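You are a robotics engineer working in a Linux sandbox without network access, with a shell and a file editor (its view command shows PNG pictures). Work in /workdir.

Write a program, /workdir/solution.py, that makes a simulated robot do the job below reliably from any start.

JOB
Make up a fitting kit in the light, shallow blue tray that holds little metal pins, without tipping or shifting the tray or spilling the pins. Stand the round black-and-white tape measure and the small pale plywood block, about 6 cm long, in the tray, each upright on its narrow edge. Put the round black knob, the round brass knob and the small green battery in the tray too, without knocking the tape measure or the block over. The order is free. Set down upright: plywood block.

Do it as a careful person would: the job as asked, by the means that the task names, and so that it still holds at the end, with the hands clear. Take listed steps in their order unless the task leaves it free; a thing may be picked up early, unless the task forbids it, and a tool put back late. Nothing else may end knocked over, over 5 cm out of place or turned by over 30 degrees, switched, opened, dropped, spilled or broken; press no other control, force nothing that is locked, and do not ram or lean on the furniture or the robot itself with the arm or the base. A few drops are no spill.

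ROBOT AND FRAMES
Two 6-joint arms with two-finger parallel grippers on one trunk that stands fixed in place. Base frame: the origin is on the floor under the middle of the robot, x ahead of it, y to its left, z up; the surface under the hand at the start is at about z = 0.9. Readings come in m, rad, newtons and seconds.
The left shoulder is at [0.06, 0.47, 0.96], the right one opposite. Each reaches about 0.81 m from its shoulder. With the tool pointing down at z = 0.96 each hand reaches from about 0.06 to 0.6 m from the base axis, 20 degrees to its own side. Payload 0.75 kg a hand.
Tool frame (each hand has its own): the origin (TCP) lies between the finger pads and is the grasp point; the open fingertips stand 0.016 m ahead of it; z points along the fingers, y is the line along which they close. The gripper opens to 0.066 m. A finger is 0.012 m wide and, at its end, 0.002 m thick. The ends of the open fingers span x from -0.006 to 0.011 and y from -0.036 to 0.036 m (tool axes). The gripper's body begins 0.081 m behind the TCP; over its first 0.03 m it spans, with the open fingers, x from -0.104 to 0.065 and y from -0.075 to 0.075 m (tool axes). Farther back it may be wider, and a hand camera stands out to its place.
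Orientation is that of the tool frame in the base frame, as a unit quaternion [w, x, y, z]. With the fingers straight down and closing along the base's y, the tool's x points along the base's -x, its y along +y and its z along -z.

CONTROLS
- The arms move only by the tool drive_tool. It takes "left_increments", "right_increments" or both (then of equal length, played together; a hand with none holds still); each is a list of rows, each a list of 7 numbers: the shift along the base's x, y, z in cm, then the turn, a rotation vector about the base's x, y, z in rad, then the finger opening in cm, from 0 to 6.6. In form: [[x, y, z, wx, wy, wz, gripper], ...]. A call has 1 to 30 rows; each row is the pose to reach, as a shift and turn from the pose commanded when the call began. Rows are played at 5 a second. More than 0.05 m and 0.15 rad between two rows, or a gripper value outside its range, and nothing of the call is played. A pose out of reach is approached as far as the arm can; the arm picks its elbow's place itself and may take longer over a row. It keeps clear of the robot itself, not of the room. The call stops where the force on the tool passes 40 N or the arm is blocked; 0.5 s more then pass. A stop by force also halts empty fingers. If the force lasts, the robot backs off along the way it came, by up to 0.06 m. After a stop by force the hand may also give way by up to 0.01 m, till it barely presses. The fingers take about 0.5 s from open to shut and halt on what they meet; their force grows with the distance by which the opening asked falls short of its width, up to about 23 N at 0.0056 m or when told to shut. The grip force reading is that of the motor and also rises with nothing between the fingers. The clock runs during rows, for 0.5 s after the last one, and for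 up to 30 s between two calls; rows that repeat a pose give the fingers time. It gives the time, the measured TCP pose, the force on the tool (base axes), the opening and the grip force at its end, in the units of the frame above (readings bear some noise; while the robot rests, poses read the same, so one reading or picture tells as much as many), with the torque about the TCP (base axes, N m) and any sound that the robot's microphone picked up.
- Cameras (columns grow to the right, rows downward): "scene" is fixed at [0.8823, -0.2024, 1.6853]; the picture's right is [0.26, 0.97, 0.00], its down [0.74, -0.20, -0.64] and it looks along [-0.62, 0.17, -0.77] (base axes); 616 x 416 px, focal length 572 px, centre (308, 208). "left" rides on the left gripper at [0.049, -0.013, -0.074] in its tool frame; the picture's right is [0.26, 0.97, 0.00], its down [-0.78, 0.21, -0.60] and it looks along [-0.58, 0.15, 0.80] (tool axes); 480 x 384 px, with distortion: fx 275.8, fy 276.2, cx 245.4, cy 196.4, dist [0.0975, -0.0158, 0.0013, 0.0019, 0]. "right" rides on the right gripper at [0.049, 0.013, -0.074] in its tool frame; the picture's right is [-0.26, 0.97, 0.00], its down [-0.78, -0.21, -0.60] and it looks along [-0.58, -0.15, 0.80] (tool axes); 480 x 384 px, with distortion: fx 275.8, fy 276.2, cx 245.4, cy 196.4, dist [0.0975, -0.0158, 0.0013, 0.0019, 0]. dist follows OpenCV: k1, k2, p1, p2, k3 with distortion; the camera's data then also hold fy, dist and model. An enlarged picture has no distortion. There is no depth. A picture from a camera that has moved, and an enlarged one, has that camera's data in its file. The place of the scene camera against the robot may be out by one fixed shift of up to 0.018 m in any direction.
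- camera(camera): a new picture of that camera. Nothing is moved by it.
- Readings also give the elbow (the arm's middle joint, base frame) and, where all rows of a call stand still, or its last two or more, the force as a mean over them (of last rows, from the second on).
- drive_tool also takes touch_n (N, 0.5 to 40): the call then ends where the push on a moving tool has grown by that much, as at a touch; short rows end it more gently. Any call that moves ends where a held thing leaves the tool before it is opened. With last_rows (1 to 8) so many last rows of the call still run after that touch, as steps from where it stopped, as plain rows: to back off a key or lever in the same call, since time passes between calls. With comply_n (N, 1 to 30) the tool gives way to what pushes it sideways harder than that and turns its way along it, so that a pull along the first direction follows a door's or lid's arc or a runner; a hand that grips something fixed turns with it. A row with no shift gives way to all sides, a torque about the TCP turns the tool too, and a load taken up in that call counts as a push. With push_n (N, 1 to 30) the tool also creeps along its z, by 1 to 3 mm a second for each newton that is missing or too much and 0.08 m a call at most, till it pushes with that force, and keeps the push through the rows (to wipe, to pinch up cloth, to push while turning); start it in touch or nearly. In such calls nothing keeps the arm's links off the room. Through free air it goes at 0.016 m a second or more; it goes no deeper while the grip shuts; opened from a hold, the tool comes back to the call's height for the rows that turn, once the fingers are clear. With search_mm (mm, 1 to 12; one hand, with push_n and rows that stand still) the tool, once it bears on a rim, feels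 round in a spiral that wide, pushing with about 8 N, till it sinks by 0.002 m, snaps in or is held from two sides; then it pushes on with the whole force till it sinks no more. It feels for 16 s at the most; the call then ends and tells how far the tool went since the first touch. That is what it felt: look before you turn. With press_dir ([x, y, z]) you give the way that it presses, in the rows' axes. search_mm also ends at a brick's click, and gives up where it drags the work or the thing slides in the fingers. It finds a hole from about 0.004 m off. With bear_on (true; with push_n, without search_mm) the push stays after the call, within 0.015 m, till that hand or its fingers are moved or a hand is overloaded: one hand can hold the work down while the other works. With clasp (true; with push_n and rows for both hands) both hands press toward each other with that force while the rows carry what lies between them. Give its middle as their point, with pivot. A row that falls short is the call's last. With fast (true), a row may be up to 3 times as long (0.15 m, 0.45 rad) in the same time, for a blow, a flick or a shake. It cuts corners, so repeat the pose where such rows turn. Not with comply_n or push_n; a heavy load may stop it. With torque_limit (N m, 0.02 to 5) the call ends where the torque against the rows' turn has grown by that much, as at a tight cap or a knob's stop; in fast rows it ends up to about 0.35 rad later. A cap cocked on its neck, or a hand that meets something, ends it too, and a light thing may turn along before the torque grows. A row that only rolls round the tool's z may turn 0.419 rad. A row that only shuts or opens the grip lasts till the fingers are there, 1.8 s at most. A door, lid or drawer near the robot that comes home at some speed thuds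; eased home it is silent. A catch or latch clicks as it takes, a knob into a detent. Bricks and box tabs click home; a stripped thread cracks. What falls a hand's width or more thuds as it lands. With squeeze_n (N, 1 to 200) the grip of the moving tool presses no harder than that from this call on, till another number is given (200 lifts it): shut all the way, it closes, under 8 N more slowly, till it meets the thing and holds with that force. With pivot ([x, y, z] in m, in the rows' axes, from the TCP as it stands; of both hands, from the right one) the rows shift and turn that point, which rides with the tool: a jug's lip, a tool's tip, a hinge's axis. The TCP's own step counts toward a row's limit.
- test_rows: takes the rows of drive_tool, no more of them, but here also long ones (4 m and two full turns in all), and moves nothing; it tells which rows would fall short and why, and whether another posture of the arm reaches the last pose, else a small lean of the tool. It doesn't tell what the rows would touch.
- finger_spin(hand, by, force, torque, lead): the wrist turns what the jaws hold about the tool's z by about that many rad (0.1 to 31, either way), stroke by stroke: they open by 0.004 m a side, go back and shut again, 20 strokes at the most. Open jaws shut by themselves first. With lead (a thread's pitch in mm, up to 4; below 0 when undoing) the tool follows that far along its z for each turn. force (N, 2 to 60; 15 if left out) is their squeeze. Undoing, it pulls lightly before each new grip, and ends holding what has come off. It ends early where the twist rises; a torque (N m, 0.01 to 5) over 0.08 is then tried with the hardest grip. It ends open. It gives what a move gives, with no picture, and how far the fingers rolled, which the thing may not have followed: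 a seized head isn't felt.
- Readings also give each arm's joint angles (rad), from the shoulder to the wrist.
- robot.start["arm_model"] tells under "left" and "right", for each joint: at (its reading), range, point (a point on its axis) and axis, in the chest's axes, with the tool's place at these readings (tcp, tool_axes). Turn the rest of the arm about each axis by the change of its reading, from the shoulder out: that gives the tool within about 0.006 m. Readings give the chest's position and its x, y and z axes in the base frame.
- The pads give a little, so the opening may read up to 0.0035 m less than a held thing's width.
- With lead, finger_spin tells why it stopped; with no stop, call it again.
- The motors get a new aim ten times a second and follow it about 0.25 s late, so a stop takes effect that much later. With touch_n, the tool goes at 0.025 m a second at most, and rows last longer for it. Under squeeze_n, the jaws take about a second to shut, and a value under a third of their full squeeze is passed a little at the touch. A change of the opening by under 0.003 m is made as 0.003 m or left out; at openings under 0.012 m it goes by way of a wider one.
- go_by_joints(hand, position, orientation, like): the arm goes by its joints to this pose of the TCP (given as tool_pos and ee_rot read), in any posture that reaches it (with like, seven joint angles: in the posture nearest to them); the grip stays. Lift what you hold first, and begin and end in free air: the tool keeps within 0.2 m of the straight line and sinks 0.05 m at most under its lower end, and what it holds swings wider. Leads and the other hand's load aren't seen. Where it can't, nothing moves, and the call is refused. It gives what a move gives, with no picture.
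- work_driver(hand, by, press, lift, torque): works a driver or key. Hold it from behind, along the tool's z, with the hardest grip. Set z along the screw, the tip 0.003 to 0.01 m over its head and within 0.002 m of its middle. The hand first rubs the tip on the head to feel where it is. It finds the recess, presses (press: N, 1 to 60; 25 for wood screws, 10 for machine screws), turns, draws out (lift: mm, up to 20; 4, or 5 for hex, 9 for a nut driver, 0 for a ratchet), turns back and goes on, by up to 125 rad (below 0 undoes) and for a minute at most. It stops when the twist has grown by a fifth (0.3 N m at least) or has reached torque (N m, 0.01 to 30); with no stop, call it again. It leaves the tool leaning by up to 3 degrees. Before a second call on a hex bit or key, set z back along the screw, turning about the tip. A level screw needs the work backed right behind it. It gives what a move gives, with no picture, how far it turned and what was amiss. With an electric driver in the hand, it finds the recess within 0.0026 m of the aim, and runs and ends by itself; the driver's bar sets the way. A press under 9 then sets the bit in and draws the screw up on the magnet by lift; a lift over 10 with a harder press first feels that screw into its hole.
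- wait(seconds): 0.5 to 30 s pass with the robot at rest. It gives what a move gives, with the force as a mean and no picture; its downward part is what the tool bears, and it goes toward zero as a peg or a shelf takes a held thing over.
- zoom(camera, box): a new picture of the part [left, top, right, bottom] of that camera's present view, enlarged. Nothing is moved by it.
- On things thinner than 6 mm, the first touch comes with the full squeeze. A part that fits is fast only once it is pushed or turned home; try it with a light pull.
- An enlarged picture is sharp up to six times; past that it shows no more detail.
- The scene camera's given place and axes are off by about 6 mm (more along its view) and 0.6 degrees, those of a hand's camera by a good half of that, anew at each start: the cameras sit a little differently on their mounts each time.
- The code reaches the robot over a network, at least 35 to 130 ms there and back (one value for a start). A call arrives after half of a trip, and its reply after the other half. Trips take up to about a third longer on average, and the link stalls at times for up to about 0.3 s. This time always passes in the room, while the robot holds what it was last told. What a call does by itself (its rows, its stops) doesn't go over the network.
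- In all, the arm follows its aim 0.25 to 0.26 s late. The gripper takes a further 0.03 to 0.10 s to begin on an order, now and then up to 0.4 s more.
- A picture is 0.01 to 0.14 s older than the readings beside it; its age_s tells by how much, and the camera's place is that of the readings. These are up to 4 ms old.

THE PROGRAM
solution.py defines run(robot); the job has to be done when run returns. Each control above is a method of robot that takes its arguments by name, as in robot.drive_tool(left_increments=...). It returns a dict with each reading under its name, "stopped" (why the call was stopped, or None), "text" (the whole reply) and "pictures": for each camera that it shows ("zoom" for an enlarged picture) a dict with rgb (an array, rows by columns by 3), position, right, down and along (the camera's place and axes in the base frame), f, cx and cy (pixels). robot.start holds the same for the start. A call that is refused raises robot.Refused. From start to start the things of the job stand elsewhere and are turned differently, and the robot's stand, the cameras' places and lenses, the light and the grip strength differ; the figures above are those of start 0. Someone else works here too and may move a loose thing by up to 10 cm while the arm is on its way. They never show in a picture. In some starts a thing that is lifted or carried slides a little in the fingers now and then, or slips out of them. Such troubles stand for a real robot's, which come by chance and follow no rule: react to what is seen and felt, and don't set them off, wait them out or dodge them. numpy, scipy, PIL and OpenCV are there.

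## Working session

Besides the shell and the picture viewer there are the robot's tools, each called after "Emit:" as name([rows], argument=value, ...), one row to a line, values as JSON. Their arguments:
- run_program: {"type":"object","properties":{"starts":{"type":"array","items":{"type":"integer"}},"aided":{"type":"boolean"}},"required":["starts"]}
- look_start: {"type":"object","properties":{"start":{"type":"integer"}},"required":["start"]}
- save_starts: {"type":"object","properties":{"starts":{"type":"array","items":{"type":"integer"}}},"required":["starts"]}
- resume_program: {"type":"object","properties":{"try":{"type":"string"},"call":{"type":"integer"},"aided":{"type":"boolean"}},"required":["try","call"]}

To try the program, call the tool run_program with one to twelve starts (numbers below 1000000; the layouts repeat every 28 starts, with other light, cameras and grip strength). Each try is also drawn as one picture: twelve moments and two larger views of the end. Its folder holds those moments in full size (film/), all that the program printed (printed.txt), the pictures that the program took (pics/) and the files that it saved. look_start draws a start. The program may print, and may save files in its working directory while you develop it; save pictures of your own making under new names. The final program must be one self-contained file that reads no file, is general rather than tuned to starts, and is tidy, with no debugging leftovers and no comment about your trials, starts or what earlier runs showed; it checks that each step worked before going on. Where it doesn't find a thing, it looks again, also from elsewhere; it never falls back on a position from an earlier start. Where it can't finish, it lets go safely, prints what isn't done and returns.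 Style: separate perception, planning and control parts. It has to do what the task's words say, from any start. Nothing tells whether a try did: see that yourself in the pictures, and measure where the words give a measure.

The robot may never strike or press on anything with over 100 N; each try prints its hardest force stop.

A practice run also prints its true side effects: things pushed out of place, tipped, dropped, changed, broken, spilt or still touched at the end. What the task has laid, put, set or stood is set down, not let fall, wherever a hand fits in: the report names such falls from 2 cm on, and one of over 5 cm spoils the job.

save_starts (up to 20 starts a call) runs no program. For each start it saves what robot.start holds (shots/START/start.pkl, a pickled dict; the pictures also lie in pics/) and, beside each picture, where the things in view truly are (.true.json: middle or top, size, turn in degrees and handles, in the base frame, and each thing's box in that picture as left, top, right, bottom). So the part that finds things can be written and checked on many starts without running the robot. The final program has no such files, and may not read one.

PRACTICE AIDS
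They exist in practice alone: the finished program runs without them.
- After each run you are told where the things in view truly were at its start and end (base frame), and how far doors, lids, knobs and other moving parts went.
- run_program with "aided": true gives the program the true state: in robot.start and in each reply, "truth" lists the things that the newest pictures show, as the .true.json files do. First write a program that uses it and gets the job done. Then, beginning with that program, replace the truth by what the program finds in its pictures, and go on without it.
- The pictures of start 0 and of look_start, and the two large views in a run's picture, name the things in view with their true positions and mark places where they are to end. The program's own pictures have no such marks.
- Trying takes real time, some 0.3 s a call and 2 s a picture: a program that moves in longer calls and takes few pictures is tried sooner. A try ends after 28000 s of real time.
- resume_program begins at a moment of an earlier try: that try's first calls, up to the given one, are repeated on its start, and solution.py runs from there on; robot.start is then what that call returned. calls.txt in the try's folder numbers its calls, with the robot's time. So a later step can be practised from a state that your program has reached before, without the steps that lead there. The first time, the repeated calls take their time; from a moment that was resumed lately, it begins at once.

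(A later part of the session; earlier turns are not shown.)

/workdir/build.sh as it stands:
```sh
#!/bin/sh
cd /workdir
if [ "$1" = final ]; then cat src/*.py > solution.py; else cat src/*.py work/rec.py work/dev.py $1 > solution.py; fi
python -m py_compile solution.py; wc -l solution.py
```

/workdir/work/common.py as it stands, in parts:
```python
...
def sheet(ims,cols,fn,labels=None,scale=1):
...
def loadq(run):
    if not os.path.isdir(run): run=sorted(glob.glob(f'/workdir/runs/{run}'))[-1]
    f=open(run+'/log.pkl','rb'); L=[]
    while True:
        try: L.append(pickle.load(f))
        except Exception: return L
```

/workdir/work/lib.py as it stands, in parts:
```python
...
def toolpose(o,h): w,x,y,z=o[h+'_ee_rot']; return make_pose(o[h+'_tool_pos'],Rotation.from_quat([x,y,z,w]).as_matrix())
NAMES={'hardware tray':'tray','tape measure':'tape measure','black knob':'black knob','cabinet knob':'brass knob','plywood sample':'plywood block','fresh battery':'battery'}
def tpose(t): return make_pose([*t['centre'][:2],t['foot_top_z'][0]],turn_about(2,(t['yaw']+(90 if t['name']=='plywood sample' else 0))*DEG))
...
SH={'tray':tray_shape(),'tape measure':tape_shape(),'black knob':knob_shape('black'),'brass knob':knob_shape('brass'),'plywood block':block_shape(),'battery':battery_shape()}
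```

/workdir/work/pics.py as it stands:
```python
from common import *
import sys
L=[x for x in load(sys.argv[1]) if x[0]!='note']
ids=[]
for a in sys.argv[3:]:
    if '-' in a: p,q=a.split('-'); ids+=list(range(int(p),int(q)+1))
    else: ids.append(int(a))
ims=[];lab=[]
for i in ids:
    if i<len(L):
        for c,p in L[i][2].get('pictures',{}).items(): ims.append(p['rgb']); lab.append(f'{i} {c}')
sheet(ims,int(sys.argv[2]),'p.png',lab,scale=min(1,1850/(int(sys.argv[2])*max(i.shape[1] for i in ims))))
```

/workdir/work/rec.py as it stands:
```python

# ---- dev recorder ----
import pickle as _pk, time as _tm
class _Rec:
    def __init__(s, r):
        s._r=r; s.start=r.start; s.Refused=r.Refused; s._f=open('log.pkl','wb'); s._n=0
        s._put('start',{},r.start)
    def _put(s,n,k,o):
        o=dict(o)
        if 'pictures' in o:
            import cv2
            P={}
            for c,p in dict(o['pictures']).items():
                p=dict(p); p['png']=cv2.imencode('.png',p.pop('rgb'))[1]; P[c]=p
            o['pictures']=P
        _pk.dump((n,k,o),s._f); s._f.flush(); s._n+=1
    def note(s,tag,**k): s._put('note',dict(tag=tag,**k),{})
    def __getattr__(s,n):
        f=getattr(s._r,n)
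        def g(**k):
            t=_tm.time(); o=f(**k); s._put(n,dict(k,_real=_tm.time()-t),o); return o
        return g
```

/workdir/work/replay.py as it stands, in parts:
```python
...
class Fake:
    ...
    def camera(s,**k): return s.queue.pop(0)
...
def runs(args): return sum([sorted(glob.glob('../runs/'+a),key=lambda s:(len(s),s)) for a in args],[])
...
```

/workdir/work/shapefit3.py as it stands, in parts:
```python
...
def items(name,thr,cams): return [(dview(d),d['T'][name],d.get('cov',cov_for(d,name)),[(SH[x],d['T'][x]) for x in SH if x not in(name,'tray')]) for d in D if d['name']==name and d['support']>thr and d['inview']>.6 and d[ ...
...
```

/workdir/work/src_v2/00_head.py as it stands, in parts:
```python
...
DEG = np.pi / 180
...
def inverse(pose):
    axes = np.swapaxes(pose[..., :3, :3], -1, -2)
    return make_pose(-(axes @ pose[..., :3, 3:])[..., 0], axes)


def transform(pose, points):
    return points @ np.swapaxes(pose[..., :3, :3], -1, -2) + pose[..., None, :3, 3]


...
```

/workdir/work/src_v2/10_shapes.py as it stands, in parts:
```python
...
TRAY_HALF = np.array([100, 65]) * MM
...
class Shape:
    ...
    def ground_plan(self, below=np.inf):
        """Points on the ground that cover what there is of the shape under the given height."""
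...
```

```bash
cd /workdir/work && cat > slides.py <<'EOF'
from replay import *
SN={'tray':'tray','tape measure':'tape','black knob':'blk','brass knob':'brs','plywood block':'ply','battery':'bat'}
for run in runs(sys.argv[1:]):
    L=loadq(run); out=[]; cur=None; held=False; n=-1
    for name,k,o in L:
        n+=name!='note'
        if name=='note':
            if k['tag']=='transfer': cur=k
            if k['tag']=='open' and k['to']==0: held=True; r0=r1=rel; out.append(SN[cur['name']])
            if k['tag']=='release': held=False
        if name=='drive_tool' and cur:
            x=[x for x in o.get('truth',[]) if NAMES.get(x['name'])==cur['name'] and 'centre' in x]
            if not x: continue
            P=toolpose(o,cur['hand']); rel=(x[0]['centre']-P[:3,3])*1e3; rel=np.append(rel,x[0].get('tilt',0))
            if held and abs(rel[2]-r1[2])>3.5: out.append(f"(#{n} dz{rel[2]-r1[2]:.0f} h{(x[0]['foot_top_z'][0]-.9)*1e3:.0f} t{r1[3]:.0f}>{rel[3]:.0f} w{o[cur['hand']+'_width']*1e3:.1f} f{o[cur['hand']+'_gripper_force']})")
            if held: r1=rel
    if out: print(run[8:],' '.join(out))
EOF
python slides.py '00[5679]_*'; python ana.py ../runs/009_start12 173 190 truth,load,drive | cut -c1-200
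```

```text
006_start5 brs (#126 dz-9 h39 t67>106 w30.3 f31.9) blk tape (#405 dz-11 h34 t1>1 w31.4 f31.7) (#415 dz-7 h25 t1>1 w31.4 f31.8)
007_start2 brs blk blk ply bat (#296 dz-10 h58 t0>3 w24.9 f33.0) tape
007_start3 bat
007_start6 blk
007_start7 bat bat (#131 dz-8 h56 t1>0 w24.9 f25.9) bat (#177 dz4 h57 t0>4 w24.9 f25.7) blk brs ply tape
007_start8 blk (#110 dz6 h55 t0>0 w30.4 f33.6) bat brs tape ply
007_start9 bat brs (#132 dz-57 h0 t0>0 w0.0 f25.6) brs blk (#217 dz4 h53 t0>0 w30.4 f32.8) ply tape (#320 dz-4 h15 t5>6 w31.6 f32.9)
009_start0 brs blk ply (#171 dz-5 h58 t0>0 w59.0 f22.9) bat tape (#263 dz-4 h76 t0>1 w31.7 f23.1)
009_start1 bat brs blk (#173 dz-7 h60 t0>0 w30.4 f32.5) tape (#220 dz-9 h61 t1>0 w31.6 f33.3) (#221 dz-6 h58 t0>1 w31.6 f32.7) ply
009_start2 brs brs (#125 dz-58 h0 t0>0 w0.0 f25.5) blk (#173 dz-58 h-7 t1>70 w0.0 f23.7) blk blk (#253 dz-57 h-12 t70>70 w0.0 f22.8) blk brs (#334 dz-4 h56 t180>180 w30.5 f32.9) ply (#379 dz-14 h68 t0>3 w16.8 f33.2) bat (#425 dz-4 h57 t0>1 w24.9 f33.0) tape tape (#521 dz-7 h54 t1>1 w31.6 f33.5)
009_start3 bat ply brs brs (#219 dz-61 h-11 t1>70 w0.0 f22.7) brs brs (#299 dz-5 h66 t70>71 w30.6 f32.6) blk tape tape
009_start4 brs (#72 dz-62 h-8 t0>70 w0.0 f25.6) blk (#107 dz-40 h-13 t0>70 w0.0 f20.9) blk blk bat brs brs ply tape tape (#489 dz6 h59 t0>0 w31.5 f32.0)
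009_start6 bat blk tape brs ply
007_start10 bat (#80 dz-4 h60 t0>1 w24.9 f28.0) brs (#126 dz5 h55 t0>1 w30.7 f27.7) (#127 dz-6 h52 t1>1 w30.7 f27.8) blk (#176 dz-4 h64 t1>1 w30.7 f28.1) ply (#227 dz-5 h58 t1>2 w16.8 f27.8) tape
007_start11 brs bat blk (#171 dz-4 h51 t0>0 w30.4 f32.3) ply tape tape
009_start12 brs blk (#131 dz6 h52 t1>1 w30.4 f31.9) ply (#175 dz-20 h37 t1>1 w16.6 f32.4) bat tape (#267 dz-12 h72 t0>1 w31.7 f31.6)
009_start13 bat brs ply (#168 dz-9 h59 t0>0 w16.8 f33.0) blk tape
009_start14 blk (#79 dz-5 h53 t0>0 w30.4 f33.0) brs bat ply (#221 dz-10 h61 t1>1 w16.8 f33.4) tape
009_start15 blk brs bat ply (#231 dz-6 h77 t0>1 w58.9 f27.2) tape
009_start16 bat (#82 dz4 h59 t0>0 w25.0 f25.8) blk (#129 dz5 h66 t0>0 w30.6 f25.6) brs (#180 dz4 h58 t0>0 w30.7 f26.4) brs ply (#273 dz-5 h58 t0>0 w58.9 f25.8) tape
009_start17 bat brs blk blk tape (#296 dz-8 h57 t1>1 w31.6 f33.2) ply
#173 TRUE plywood block [473. 208. 925.  15.   0.] d [1. 0. 0. 0. 0.]
#173 drive left 3 [473.9 209.2 939.1] [ 8.3 -3.6  1.6] 0.0166 None
#174 TRUE plywood block [473. 209. 982.  15.   1.] d [ 0.  1. 57.  0.  1.]
#174 drive left 11 [474.2 209.3 996.6] [-2.  -0.2 -0.9] 0.0166 None
#175 TRUE plywood block [301.  -7. 962.  10.   1.] d [-172. -216.  -20.   -5.    0.]
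#175 drive left 17 [304.8  -3.4 996.4] [-5.   8.1 -5. ] 0.0166 None
#177 load plywood block [303.4  -5.3 936. ] mid [303.5  -5.3 961. ] tilt 0.4 w 16.6 slide [ 3.6 -0.1 20.9  0.2 -0.1 -0.5]
#184 TRUE plywood block [300.  -6. 950.  10.   1.] d [ -1.   1. -12.   0.   0.]
#184 drive left 7 [303.8  -2.8 983.9] [  8.6 -14.1   4.5] 0.0166 None
#185 TRUE plywood block [300.  -5. 955.  10.   1.] d [0. 1. 5. 0. 0.]
#185 drive left 6 [303.8  -1.8 989.2] [-8.3 13.2 -7.1] 0.0166 None
#186 TRUE plywood block [300.  -6. 941.  10.   1.] d [  0.  -1. -14.   0.   0.]
#186 drive left 7 [303.9  -2.5 974.7] [ 0.5 -0.2 -0.1] 0.0166 None
#188 load plywood block [303.1  -6.  914.2] mid [303.   -5.7 939.2] tilt 0.6 w 16.6 slide [-0.2 -0.1  0.4  0.1 -0.4  0.3]
#189 TRUE plywood block [301.  -6. 937.  10.   1.] d [ 1.  0. -4.  0.  0.]
#189 drive left 6 [304.3  -2.3 970.9] [ 0.6 -0.3  1.2] 0.0166 None
#190 TRUE plywood block [301.  -7. 929.  10.   0.] d [ 0. -1. -8.  0. -1.]
#190 drive left 8 [304.5  -3.1 963.1] [  4.3 -10.3   4.3] 0.0166 None
```

```bash
cd /workdir/work && cat > grips.py <<'EOF'
from replay import *
for run in runs(sys.argv[2:]):
    L=loadq(run); cur=None; n=-1; T={}; off=np.zeros(3)
    for i,(name,k,o) in enumerate(L):
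        n+=name!='note'
        for x in o.get('truth',[]):
            if x['name'] in NAMES and 'centre' in x: T[NAMES[x['name']]]=x
        if name=='drive_tool': last=o
        if name=='note':
            if k['tag']=='transfer': cur=k
            if k['tag']=='move': P=k['pose']
            if k['tag']=='track' and cur and cur['name'] in T and cur['name'] in k['est']: est=k['est'][cur['name']]; off=(est[1]-tpose(T[cur['name']]))[:3,3]
            if k['tag']=='open' and k['to']==0 and sys.argv[1] in cur['name'] and T[cur['name']].get('tilt',0)<20:
                nx=[e for e in L[i:] if e[0]=='drive_tool'][0][2]; x=T[cur['name']]
                rim=np.array([*x['centre'][:2],.9255])+off
                print(run[8:].replace('_start','/'),n,cur['name'][:3],cur['hand'][0],'lean',round(np.arccos(-P[2,2])/DEG),'rim',(rim-P[:3,3])@P[:3,:3]*1e3,'off',off*1e3,'w',round(k['width']*1e3,1),'f',last[cur['hand']+'_gripper_force'],'SLIP' if nx['stopped'] else '')
EOF
python grips.py knob '00[79]_*' | sort -k6,6n; grep -i -m3 -A3 'left the tool' ../runs/009_start2/calls.txt | cut -c1-400
```

```text
009/14 123 bra r lean 5 rim [1.3 0.7 5.3] off [ 1.8 -3.4  0.2] w 30.6 f 33.0 
007/11 80 bra r lean 10 rim [ 3.  -0.7  6.5] off [ 1.  -4.  -0.2] w 30.4 f 32.3 
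009/14 78 bla r lean 15 rim [1.5 0.8 6.6] off [ 2.5 -2.9 -0.2] w 30.4 f 33.1 
009/15 76 bla r lean 15 rim [ 2.1 -0.3  5.9] off [ 0.6 -3.4 -0. ] w 30.6 f 27.0 
009/2 80 bra r lean 15 rim [ 2.8 -0.5  5.6] off [-4.3 -2.   0.1] w 30.5 f 32.9 
007/10 174 bla r lean 20 rim [ 2.1 -0.7  5.3] off [-2.5 -4.2 -0.1] w 30.7 f 27.6 
007/11 170 bla r lean 20 rim [ 3.4 -0.8  5.9] off [ 1.3 -3.4 -0.2] w 30.4 f 32.0 
007/7 226 bla r lean 20 rim [2.1 0.  5.4] off [ 4.9 -1.4  0.1] w 30.7 f 25.8 
009/0 122 bla r lean 20 rim [ 3.  -0.3  5.8] off [-1.8 -1.1  0. ] w 30.6 f 22.7 
009/15 123 bra r lean 20 rim [1.4 0.6 6.8] off [ 0.4 -3.4  0.1] w 30.8 f 27.3 
009/16 178 bra r lean 20 rim [ 1.9 -0.7  5.9] off [ 1.9 -5.4 -0.1] w 30.7 f 26.1 
009/3 172 bra r lean 20 rim [ 2.6 -0.5  6.9] off [-2.5  0.5 -0.1] w 30.4 f 32.5 
007/10 124 bra r lean 25 rim [ 3.4 -0.1  5.9] off [-1.2 -5.  -0. ] w 30.7 f 27.8 
007/6 76 bla r lean 25 rim [ 1.8 -1.1  6.6] off [-0.3  0.1 -0.3] w 30.5 f 32.5 
007/7 271 bra r lean 25 rim [ 2.5 -0.5  7. ] off [ 4.9 -1.3  0.1] w 30.4 f 25.5 
009/12 83 bra r lean 25 rim [2.4 0.4 5.5] off [ 3.6 -0.3 -0. ] w 30.7 f 32.1 
009/2 124 bra l lean 25 rim [ 2.  -0.2  8.4] off [-3.8 -0.7 -0.5] w 30.5 f 32.8 SLIP
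009/4 71 bra r lean 25 rim [2.4 0.8 6.6] off [-2.9  0.1 -0.3] w 30.6 f 31.7 SLIP
009/6 219 bra r lean 25 rim [ 3.5 -0.5  5.5] off [-1.2 -2.2 -0. ] w 30.5 f 33.3 
007/2 77 bra r lean 30 rim [ 1.1 -0.   5.8] off [-3.9 -0.7  0. ] w 30.5 f 32.3 
007/8 199 bra r lean 30 rim [1.4 0.2 5.4] off [ 0.4  0.3 -0.3] w 30.4 f 32.9 
009/0 77 bra r lean 30 rim [ 2.2 -0.3  6. ] off [-2.6 -1.8 -0.2] w 30.6 f 23.7 
009/12 129 bla r lean 30 rim [3.6 0.1 7. ] off [ 3.5 -0.4 -0.5] w 30.4 f 32.1 
009/13 211 bla r lean 30 rim [1.4 0.2 5.5] off [-1.2  1.1 -0.3] w 30.2 f 33.1 
009/3 218 bra l lean 30 rim [3.3 0.4 6.4] off [-2.7 -0.5 -1.3] w 30.4 f 33.1 SLIP
009/6 120 bla r lean 30 rim [1.6 0.1 5.6] off [ 0.1 -0.2 -0.3] w 30.5 f 33.1 
007/8 108 bla l lean 35 rim [ 2.  -0.5  7.2] off [-1.   0.2 -0.6] w 30.4 f 33.4 
007/9 215 bla l lean 35 rim [1.1 0.1 4.5] off [-2.8  0.7  0. ] w 30.4 f 33.4 
009/1 171 bla r lean 35 rim [ 2.  -1.4  5.8] off [ 5.8 -2.7 -0.1] w 30.4 f 32.2 
009/16 127 bla r lean 35 rim [ 2.2 -0.2  5.4] off [ 2.8 -5.4 -0.1] w 30.6 f 26.1 
009/16 224 bra l lean 35 rim [2.8 0.1 6.4] off [ 3.8 -3.  -2.2] w 30.4 f 25.9 
009/17 127 bra r lean 35 rim [ 2.9 -0.2  6.6] off [-0.2 -4.  -0. ] w 30.4 f 32.8 
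009/3 344 bla r lean 35 rim [ 1.5 -0.4  6.3] off [-3.  -0.1 -0.4] w 30.4 f 32.8 
009/1 124 bra r lean 40 rim [3.2 0.8 6.2] off [ 5.7 -2.8 -0.2] w 30.4 f 32.7 
009/13 121 bra r lean 40 rim [ 2.6 -1.2  5.1] off [ 0.   0.1 -0.1] w 30.4 f 32.9 
009/2 172 bla l lean 40 rim [ 2.5 -1.4  7.1] off [-4.2 -0.8 -0.6] w 30.5 f 33.0 SLIP
007/9 131 bra r lean 45 rim [ 2.5 -0.7  5.9] off [-1.1  0.7 -0.2] w 30.4 f 33.3 SLIP
007/9 159 bra r lean 45 rim [ 3.6 -0.6  6.8] off [-0.8  0.8  0.1] w 30.7 f 32.9 
009/4 106 bla l lean 45 rim [1.7 0.  5.1] off [-3.2  0.5 -0.2] w 30.6 f 32.1 SLIP
```

```bash
cd /workdir && sed -n '70,74p' runs/009_start4/calls.txt | cut -c1-250; cat > solution.py <<'EOF'
def run(robot):
    def rep(o):
        x=[x for x in o.get('truth',[]) if x['name']=='cabinet knob']
        print(o.get('time_s'),o['right_tool_pos'],o['right_width'],o['right_gripper_force'],x and (x[0]['centre'],x[0].get('tilt')),o['stopped'])
    rep(robot.start)
    robot.camera(camera='right')
    for i in range(12):
        o=robot.drive_tool(right_increments=[[0,0,.6,0,0,0,0]]*2); rep(o)
        if o['stopped']: break
EOF
```

```text
70 107.7 s drive_tool
71 109.0 s drive_tool
72 111.6 s drive_tool
73 113.0 s drive_tool
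74 116.3 s drive_tool
```

Emit:
resume_program(try="009_start4", call=71, aided=true)

```text
start 4: the program ran to its end; ended at 121 s after 13 calls; force stops 0; side effects: brass knob is still touched; picture: runs/010_start4/film.png
truly, at the start (base frame, m): tape measure middle [0.405, -0.233, 0.933], turned 134.0 degrees; hardware tray top [0.562, 0.093, 0.903], turned 98.0 degrees; plywood sample middle [0.436, 0.289, 0.925], turned 18.0 degrees; fresh battery middle [0.383, 0.422, 0.908], turned 154.0 degrees; hardware tray middle [0.562, 0.093, 0.917], turned 100.0 degrees; black knob middle [0.402, -0.158, 0.916], turned 179.0 degrees; cabinet knob middle [0.525, -0.084, 0.916], turned 56.0 degrees; shelf pin middle [0.568, 0.158, 0.906], turned 100.0 degrees; shelf pin middle [0.573, 0.124, 0.906], turned 124.0 degrees; shelf pin middle [0.555, 0.051, 0.906], turned 95.0 degrees; shelf pin middle [0.559, 0.017, 0.906], turned 96.0 degrees; shelf pin middle [0.578, 0.089, 0.906], turned 124.0 degrees; shelf pin middle [0.596, 0.162, 0.906], turned 126.0 degrees; shelf pin middle [0.601, 0.127, 0.906], turned 116.0 degrees; shelf pin middle [0.582, 0.055, 0.906], turned 72.0 degrees; wood screw middle [0.593, -0.17, 0.927], slid to 0.0 (shut 0.0, open 0.014)
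truly, at the end (base frame, m): tape measure middle [0.405, -0.233, 0.933], turned 134.0 degrees; hardware tray top [0.562, 0.093, 0.903], turned 98.0 degrees; plywood sample middle [0.436, 0.289, 0.925], turned 18.0 degrees; fresh battery middle [0.383, 0.422, 0.908], turned 154.0 degrees; hardware tray middle [0.562, 0.093, 0.917], turned 100.0 degrees; cabinet knob middle [0.527, -0.084, 0.964], turned 49.0 degrees; wood screw middle [0.593, -0.17, 0.927], slid to 0.0 (shut 0.0, open 0.014); shelf pin middle [0.559, 0.017, 0.906], turned 96.0 degrees; shelf pin middle [0.587, 0.021, 0.906], turned 97.0 degrees; shelf pin middle [0.555, 0.051, 0.906], turned 95.0 degrees; shelf pin middle [0.615, 0.025, 0.906], turned 76.0 degrees; shelf pin middle [0.582, 0.055, 0.906], turned 72.0 degrees; shelf pin middle [0.61, 0.059, 0.906], turned 93.0 degrees; shelf pin middle [0.578, 0.089, 0.906], turned 124.0 degrees; shelf pin middle [0.605, 0.093, 0.906], turned 114.0 degrees; wood screw middle [0.595, -0.29, 0.927], slid to 0.0 (shut 0.0, open 0.014)
truly, parts that move: wood screw slides from 0 (shut) to 14 (open) mm: 0 at the start, 0 to 0 on the way, 0 at the end
109.0 [0.5252, -0.0877, 0.9341] 0.0306 31.8 ([0.524, -0.083, 0.916], 0) None
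110.0 [0.525, -0.0879, 0.9341] 0.0306 31.9 ([0.524, -0.083, 0.916], 0) None
111.0 [0.5239, -0.089, 0.9374] 0.0306 32.5 ([0.523, -0.085, 0.919], 1) None
111.9 [0.525, -0.0884, 0.9438] 0.0306 32.1 ([0.525, -0.084, 0.926], 1) None
112.9 [0.5249, -0.0881, 0.9481] 0.0306 32.0 ([0.525, -0.084, 0.93], 1) None
113.8 [0.5244, -0.0886, 0.9507] 0.0306 31.9 ([0.524, -0.085, 0.933], 1) None
114.8 [0.5254, -0.0878, 0.958] 0.0306 31.6 ([0.525, -0.085, 0.94], 1) None
115.7 [0.5252, -0.088, 0.9628] 0.0306 31.6 ([0.525, -0.085, 0.93], 1) None
116.7 [0.5253, -0.0878, 0.9684] 0.0306 32.2 ([0.525, -0.085, 0.936], 1) None
117.7 [0.5259, -0.0875, 0.9749] 0.0306 31.9 ([0.526, -0.084, 0.942], 1) None
118.6 [0.5264, -0.0871, 0.9833] 0.0306 32.3 ([0.526, -0.084, 0.951], 1) None
119.5 [0.5264, -0.0871, 0.9887] 0.0306 32.3 ([0.526, -0.084, 0.956], 1) None
120.5 [0.5266, -0.087, 0.9968] 0.0303 31.9 ([0.527, -0.084, 0.964], 1) None
```

```bash
cd /workdir && ./build.sh && cd work && python ana.py ../runs/009_start4 490 515 truth,open,move,load,release,pic,track | cut -c1-250; python ana.py ../runs/009_start17 262 270 truth,open,move,load,release | cut -c1-200;  python ana.py ../runs/009_start12 142 148 truth,open,move,load,release | cut -c1-200; python ana.py ../runs/009_start14 136 142 truth,open,move,load,release | cut -c1-200
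```

```text
1879 solution.py
#490 zoom {'camera': 'scene', 'box': [335, 212, 494, 319], '_real': 0.8036255836486816}
#491 camera {'camera': 'left', '_real': 0.8219859600067139}
#491 load tape measure [548.3 154.1 959. ] mid [547.9 153.9 993.4] tilt 0.3 w 31.5 slide [-0.4  0.2  1.6 -0.  -0.1  0.3]
#492 camera {'camera': 'left', '_real': 1.2541429996490479}
#493 zoom {'camera': 'scene', 'box': [237, 215, 527, 411], '_real': 0.5438833236694336}
#494 zoom {'camera': 'scene', 'box': [266, 250, 403, 343], '_real': 0.7364075183868408}
#495 zoom {'camera': 'scene', 'box': [323, 273, 439, 351], '_real': 0.7152884006500244}
#496 zoom {'camera': 'scene', 'box': [314, 247, 426, 323], '_real': 0.6102509498596191}
#497 zoom {'camera': 'scene', 'box': [287, 287, 399, 363], '_real': 0.6214172840118408}
#497 track left moved [] tray[-2.3  0.6  0. ] ply[-2.3  0.7 -1.4] bat[-1.9  0.1 -1. ] brs1[-2.6  1.1 12.1] blk1[-2.6 -0.8 14.5]
#498 TRUE tape measure [ 549.  152.  983. -171.    1.] d [ -2.  -1. -10.  -1.   1.]
#498 move left 0.04 [ 544.1  153.4 1002.5] err [-0.1  0.4 -1.8  0.3  0.2  0.1]
#499 TRUE tape measure [ 549.  152.  946. -171.    1.] d [  0.   0. -37.   0.   0.]
#499 move left 0.05 [544.6 152.7 964.1] err [ 0.4 -0.2 -2.4  0.2  0.3  0.3]
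#500 zoom {'camera': 'scene', 'box': [332, 234, 487, 338], '_real': 0.6323950290679932}
#501 camera {'camera': 'left', '_real': 0.5348374843597412}
#501 load tape measure [545.6 153.2 911. ] mid [545.6 153.  945.4] tilt 0.5 w 31.5 slide [ 0.2  0.  -0.4 -0.   0.1  0.1]
#502 TRUE tape measure [ 550.  151.  943. -171.    0.] d [ 1. -1. -3.  0. -1.]
#502 move left 0.04 [545.9 152.5 961.7] err [ 0.6 -0.7  0.4 -0.  -0.1 -0.1]
#503 TRUE tape measure [ 552.  150.  942. -172.    1.] d [ 2. -1. -1. -1.  1.]
#503 move left 0.02 [547.5 151.1 961.3] err [ 2.2 -2.1  6.9 -0.2 -1.1 -0.5]
#503 release tape measure [549.9 151.3 908.2] mid [548.9 151.2 942.6] tilt 1.0 w 31.5 slide 
#504 TRUE tape measure [ 548.  149.  940. -172.    6.] d [-4. -1. -2.  0.  5.]
#504 open left 43.5 43.5
#505 move left 0.05 [548.6 150.8 987.4] err [ 1.3 -0.6  1.3 -0.  -0.2  0.1]
#506 move left 0.05 [ 549.1  150.3 1017.4] err [ 0.5 -0.4  0.2 -0.   0.   0.1]
#507 move left 0.16 [ 299.   598.1 1121.1] err [-1.  -1.8  1.   0.1 -0.2  0.1]
#508 open left 66.0 65.7
#509 zoom {'camera': 'scene', 'box': [237, 215, 527, 411], '_real': 0.4636833667755127}
#510 zoom {'camera': 'scene', 'box': [332, 237, 487, 342], '_real': 0.567420482635498}
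#511 zoom {'camera': 'scene', 'box': [266, 250, 403, 343], '_real': 0.7809367179870605}
#512 zoom {'camera': 'scene', 'box': [323, 273, 439, 351], '_real': 0.560197114944458}
#513 zoom {'camera': 'scene', 'box': [314, 247, 426, 323], '_real': 0.5155436992645264}
#514 zoom {'camera': 'scene', 'box': [287, 287, 399, 363], '_real': 0.5179517269134521}
#514 track None moved [] tray[-2.3  0.7  0. ] tape[2.1 1.  4.8] ply[-2.3  0.7 -1.5] bat[-1.9  0.1 -1.1] brs1[-2.6  1.1 12.1] blk1[-2.6 -0.8 14.5]
#515 camera {'camera': 'scene', '_real': 0.5215771198272705}
#263 load black knob [413.1  95.2 913.7] mid [413.1  95.1 929.7] tilt 0.3 w 30.1 slide [ 0.7 -0.  -1.3 -0.4 -0.1 -1.1]
#264 TRUE black knob [415.  98. 919. -95.  69.] d [ 1.  1. -7. -1. -1.]
#264 move left 0.04 [408.3  94.9 927.1] err [ 0.5  0.5 -0.2 -0.1  0.   0. ]
#265 TRUE black knob [416.  96. 918. -95.  70.] d [ 1. -2. -1.  0.  1.]
#265 move left 0.02 [409.9  94.3 925.1] err [ 2.1 -0.1  4.7 -0.1 -0.5 -0. ]
#266 TRUE black knob [416.  95. 918. -95.  71.] d [ 0. -1.  0.  0.  1.]
#266 move left 0.02 [409.3  93.1 925.1] err [ 1.5 -1.3  8.7 -0.6 -0.9 -0.4]
#266 release black knob [415.6  93.  906.1] mid [415.4  93.2 922.1] tilt 1.0 w 30.1 slide 
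#267 TRUE battery [461. 119. 917. 120.   0.] d [0. 4. 0. 0. 0.]
#267 TRUE tray [408. 109. 917. 174.   0.] d [0. 3. 0. 0. 0.]
#267 TRUE black knob [417.  99. 917. -95.  70.] d [ 1.  4. -1.  0. -1.]
#267 TRUE brass knob [363. 142. 920.  14.   0.] d [0. 4. 0. 0. 0.]
#267 open left 42.1 42.0
#268 TRUE black knob [417.  95. 917. -97.  70.] d [ 0. -4.  0. -2.  0.]
#268 move left 0.05 [408.4  91.7 952.2] err [-0.3 -0.2  1.  -0.1  0.  -0.1]
#269 move left 0.05 [ 407.9   91.8 1011.8] err [-0.4  0.1  1.8 -0.2 -0.1  0.1]
#270 move left 0.16 [ 298.7  599.3 1120.5] err [-1.3 -0.7  0.5 -0.1 -0.1 -0.1]
#143 load black knob [313.4  53.8 912.8] mid [313.4  53.8 928.8] tilt 0.2 w 30.4 slide [ 0.1 -0.3  0.6  0.2  0.1 -0.2]
#144 TRUE black knob [309.  52. 926.  53.   0.] d [-2. -1. -4.  0. -1.]
#144 move right 0.04 [311.6  52.5 944.8] err [-0.8  0.8  1.   0.1  0.1  0.2]
#145 TRUE black knob [310.  53. 920.  53.   0.] d [ 1.  1. -6.  0.  0.]
#145 move right 0.02 [311.8  53.  938.5] err [-0.6  1.3  1.8  0.3  0.2 -0.3]
#146 TRUE tray [ 366.   30.  917. -170.    0.] d [ 1.  1.  0. -1.  0.]
#146 TRUE brass knob [418.   6. 920.  21.   0.] d [0. 1. 0. 0. 0.]
#146 move right 0.02 [313.2  53.7 938.7] err [ 0.8  2.   5.9  0.7  0.2 -0.5]
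#146 release black knob [313.2  55.4 903. ] mid [313.2  55.2 919. ] tilt 0.7 w 30.4 slide 
#147 open right 42.4 42.6
#148 move right 0.05 [312.9  53.1 961.4] err [ 0.1  0.6 -0.3 -0.1  0.1  0.1]
#137 load brass knob [ 415.6 -124.9  912.6] mid [ 415.5 -125.   928.6] tilt 0.3 w 30.4 slide [ 0.3  0.1  0.3 -0.  -0.  -0. ]
#138 TRUE brass knob [ 412. -124.  924. -165.    0.] d [-1. -2. -5.  0.  0.]
#138 move right 0.04 [ 414.4 -126.4  940.2] err [-0.5 -0.7 -1.2 -0.2  0.2 -0. ]
#139 TRUE black knob [ 453. -103.  920. -175.    0.] d [1. 0. 0. 0. 0.]
#139 TRUE brass knob [ 413. -122.  920. -165.    0.] d [ 1.  2. -4.  0.  0.]
#139 move right 0.02 [ 415.4 -125.3  936.1] err [ 0.5  0.3  1.7  0.1 -0.1  0. ]
#140 TRUE tray [ 395. -117.  917.  170.    0.] d [1. 1. 0. 0. 0.]
#140 TRUE brass knob [ 414. -122.  920. -165.    0.] d [1. 0. 0. 0. 0.]
#140 move right 0.02 [ 416.  -125.2  936.5] err [ 1.   0.4  6.1  0.5 -0.7 -0. ]
#140 release brass knob [ 416.4 -124.9  903.4] mid [ 416.2 -125.   919.4] tilt 0.8 w 30.4 slide 
#141 open right 42.6 42.5
#142 move right 0.05 [ 416.5 -124.2  961.2] err [ 0.5  1.   0.5  0.3 -0.2  0.4]
```

```bash
cd /workdir/work && python pics.py ../runs/009_start4 3 470 493 500 501 509 510 2>&1 | tail -2; cat > pm.py <<'EOF'
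from replay import *
run=runs([sys.argv[1]])[0]; L=loadq(run); n=-1; ims=[]; pins={}
for name,k,o in L:
    n+=name!='note'
    if k.get('tag')=='track': tray=k['est']['tray'][1]; est=k['est']
    if k.get('tag')=='transfer' and k['into']:
        d=k['pins']; im=cv2.resize(np.dstack([np.uint8((d==0)*255),np.uint8(np.clip(d*12,0,160)),np.uint8(np.clip(d*12,0,160))]).transpose(1,0,2),None,fx=2,fy=2,interpolation=0).copy()
        px=lambda p:((transform(inverse(tray),p)[:,:2]+TRAY_HALF-.005)*2000).round().astype(np.int32)
        for j,(nm,P,c) in enumerate(k['layout']): cv2.polylines(im,[cv2.convexHull(px(transform(P,SH[nm].ground_plan())))],True,(255,255,0) if j==0 else (255,255,255),1)
        for nm,(s,P,c) in est.items():
            if nm!='tray': cv2.polylines(im,[cv2.convexHull(px(transform(P,SH[nm].ground_plan())))],True,(0,0,255),1)
        cv2.putText(im,f'#{n}',(2,12),0,.45,(255,255,0),1); ims.append(im)
sheet(ims,3,'p1.png')
EOF
python pm.py 009_start4
```

```text
(no output)
```

View /workdir/work/p.png

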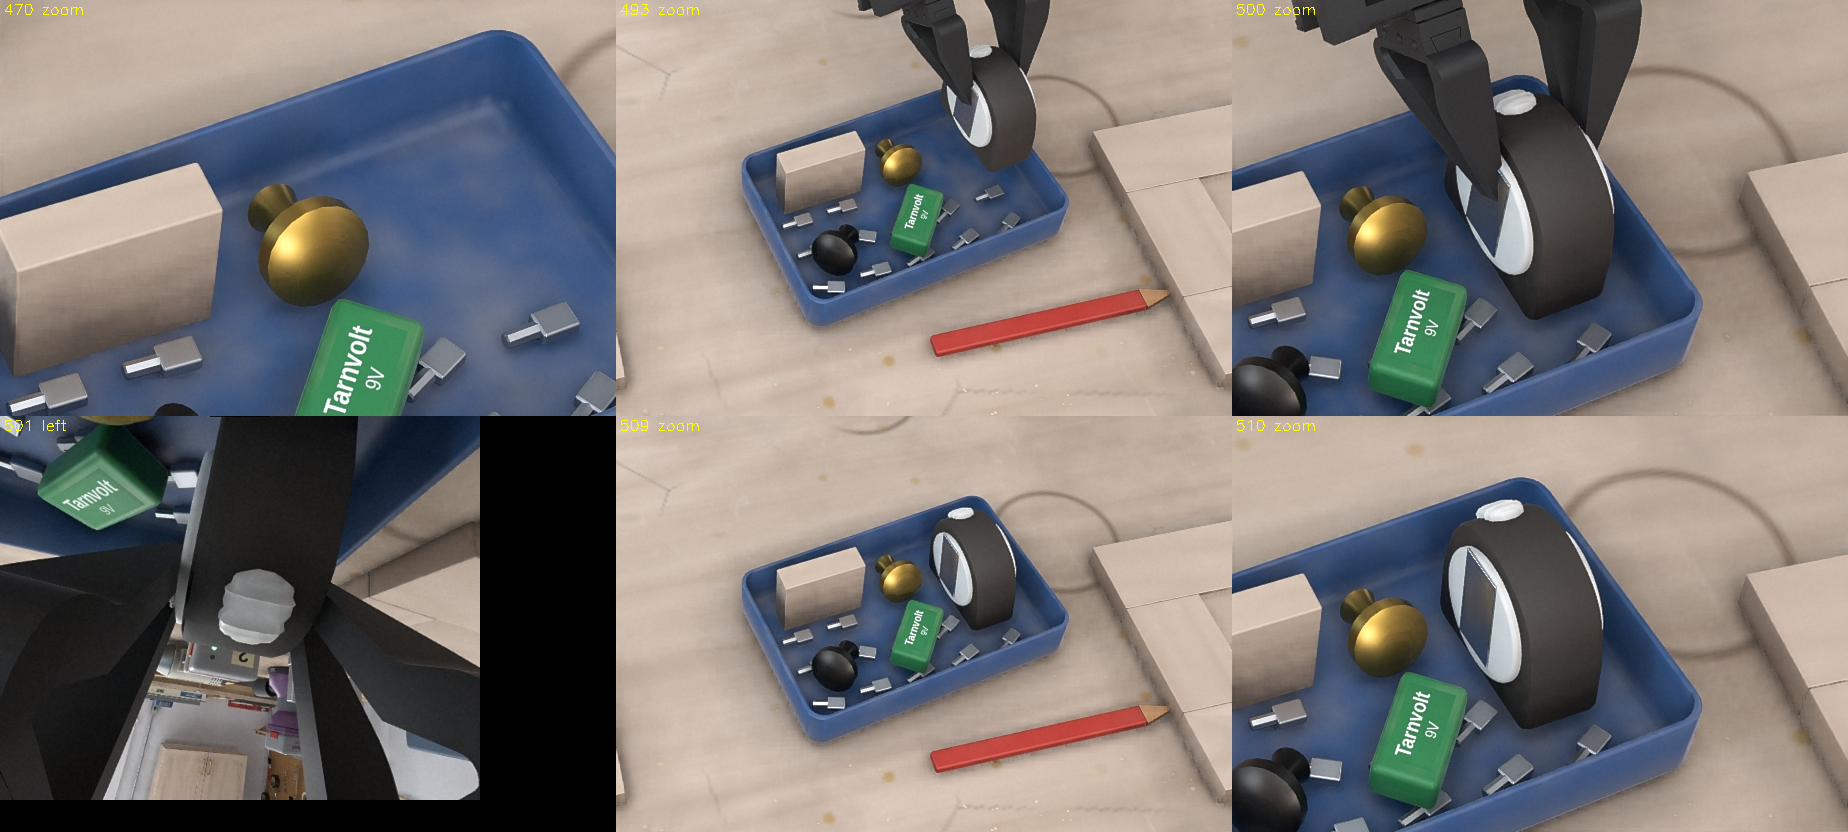

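View /workdir/work/p1.png

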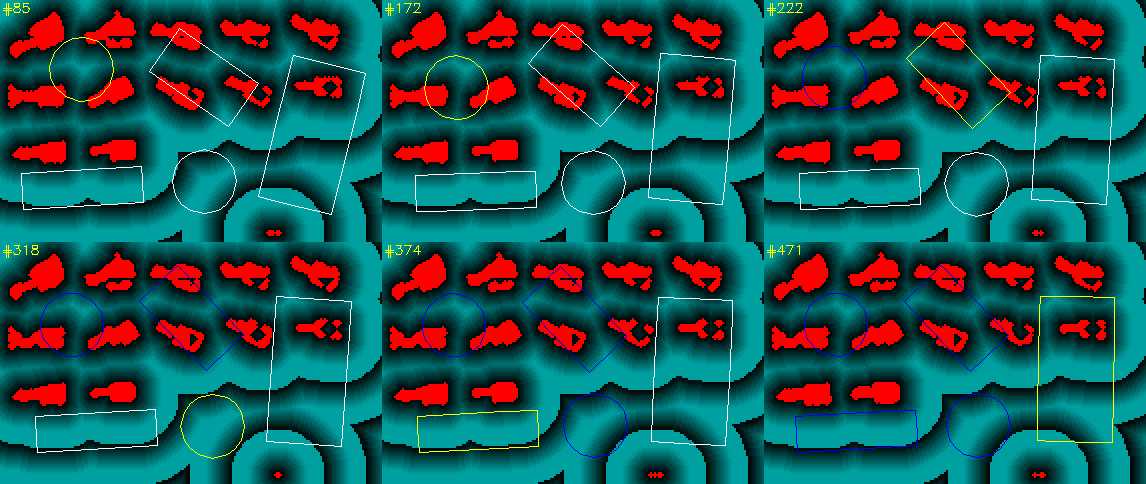

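```bash
cd /workdir/work && sed -i 's/np.clip(d\*12,0,160)/np.clip(d*12.,0,120)/g' pm.py && python - <<'EOF'
import subprocess,cv2,numpy as np
ims=[]
for s in (14,15,17):
    subprocess.run(['python','pm.py',f'009_start{s}']); ims.append(cv2.imread('p1.png'))
cv2.imwrite('p1.png',np.vstack(ims))
EOF
cat plantest.py
```

```text
from lib import *
class R: pass
def world(s):
    r=R(); r.start=start(s); sv=Survey(r.start); lk=Lookout(r,sv,{}); TT=truth(s); T=truths({'truth':TT})
    for t in [lk.tray]+lk.things:
        if t.name in T: t.shape=t.stances[0]; t.stay=sv.begin_stay(T[t.name],LEVEL_SPREAD)
    lk.pins=pickle.load(open('pinmap.pkl','rb'))
    return sv,lk,Planner(sv,lk)
def picture(lk,plan,k=2):
    im=np.zeros((200*k,240*k,3),np.uint8); Ti=inverse(lk.tray.pose)
    px=lambda P:((transform(Ti,P)[:,:2]/MM*[1,-1]+[120,100])*k).round().astype(np.int32)
    for u in px(transform(lk.tray.pose,lk.pins.cells[lk.pins.distances==0])): cv2.circle(im,tuple(u),1,(110,110,110),-1)
    cv2.rectangle(im,(23*k,38*k),(217*k,162*k),(60,90,255),2)
    col={'tape measure':(255,255,255),'plywood block':(255,170,120),'battery':(0,255,0),'brass knob':(255,255,0),'black knob':(255,0,255)}
    for i,(t,g,P) in enumerate(plan):
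        cv2.polylines(im,[cv2.convexHull(px(transform(P,t.shape.corners)))],True,col[t.name],2); W=transform(P,g.points)
        for u in px(W[W[:,2]<.945]): cv2.circle(im,tuple(u),1,col[t.name],-1)
        cv2.putText(im,f'{i+1}{g.hand[0]}{round(np.arccos(-g.pose[2,2])/DEG)}',tuple(px(P[None,:3,3])[0]+[-16,5]),0,.45,col[t.name],1)
    for h,c in zip(HANDS,((0,255,255),(255,0,0))):
        d=lk.survey.kinematics[h].shoulder-lk.tray.pose[:3,3]; cv2.circle(im,tuple(px((lk.tray.pose[:3,3]+d/length(d)*.097)[None])[0]),5,c,-1)
    return im
if __name__=='__main__':
    ims=[];lab=[]
    for s in map(int,sys.argv[2:]):
        sv,lk,pl=world(s); t=time.time(); plan=pl.arrange(lk.resting())
        st=[th.name[:5] for i,(th,g,P) in enumerate(plan) if pl.pick_costs(th,[p[0] for p in plan[i+1:]])[1].sum(0)[grips_on(th.shape).index(g)].min()>STOPOVER_COST+.5]
        print(s,len(lk.resting()),len(plan),round(pl.total,1),st,round(time.time()-t),flush=True); ims.append(picture(lk,plan)); lab.append(f'{s} {pl.total:.1f} {st}')
    sheet(ims,4,sys.argv[1],lab)
```

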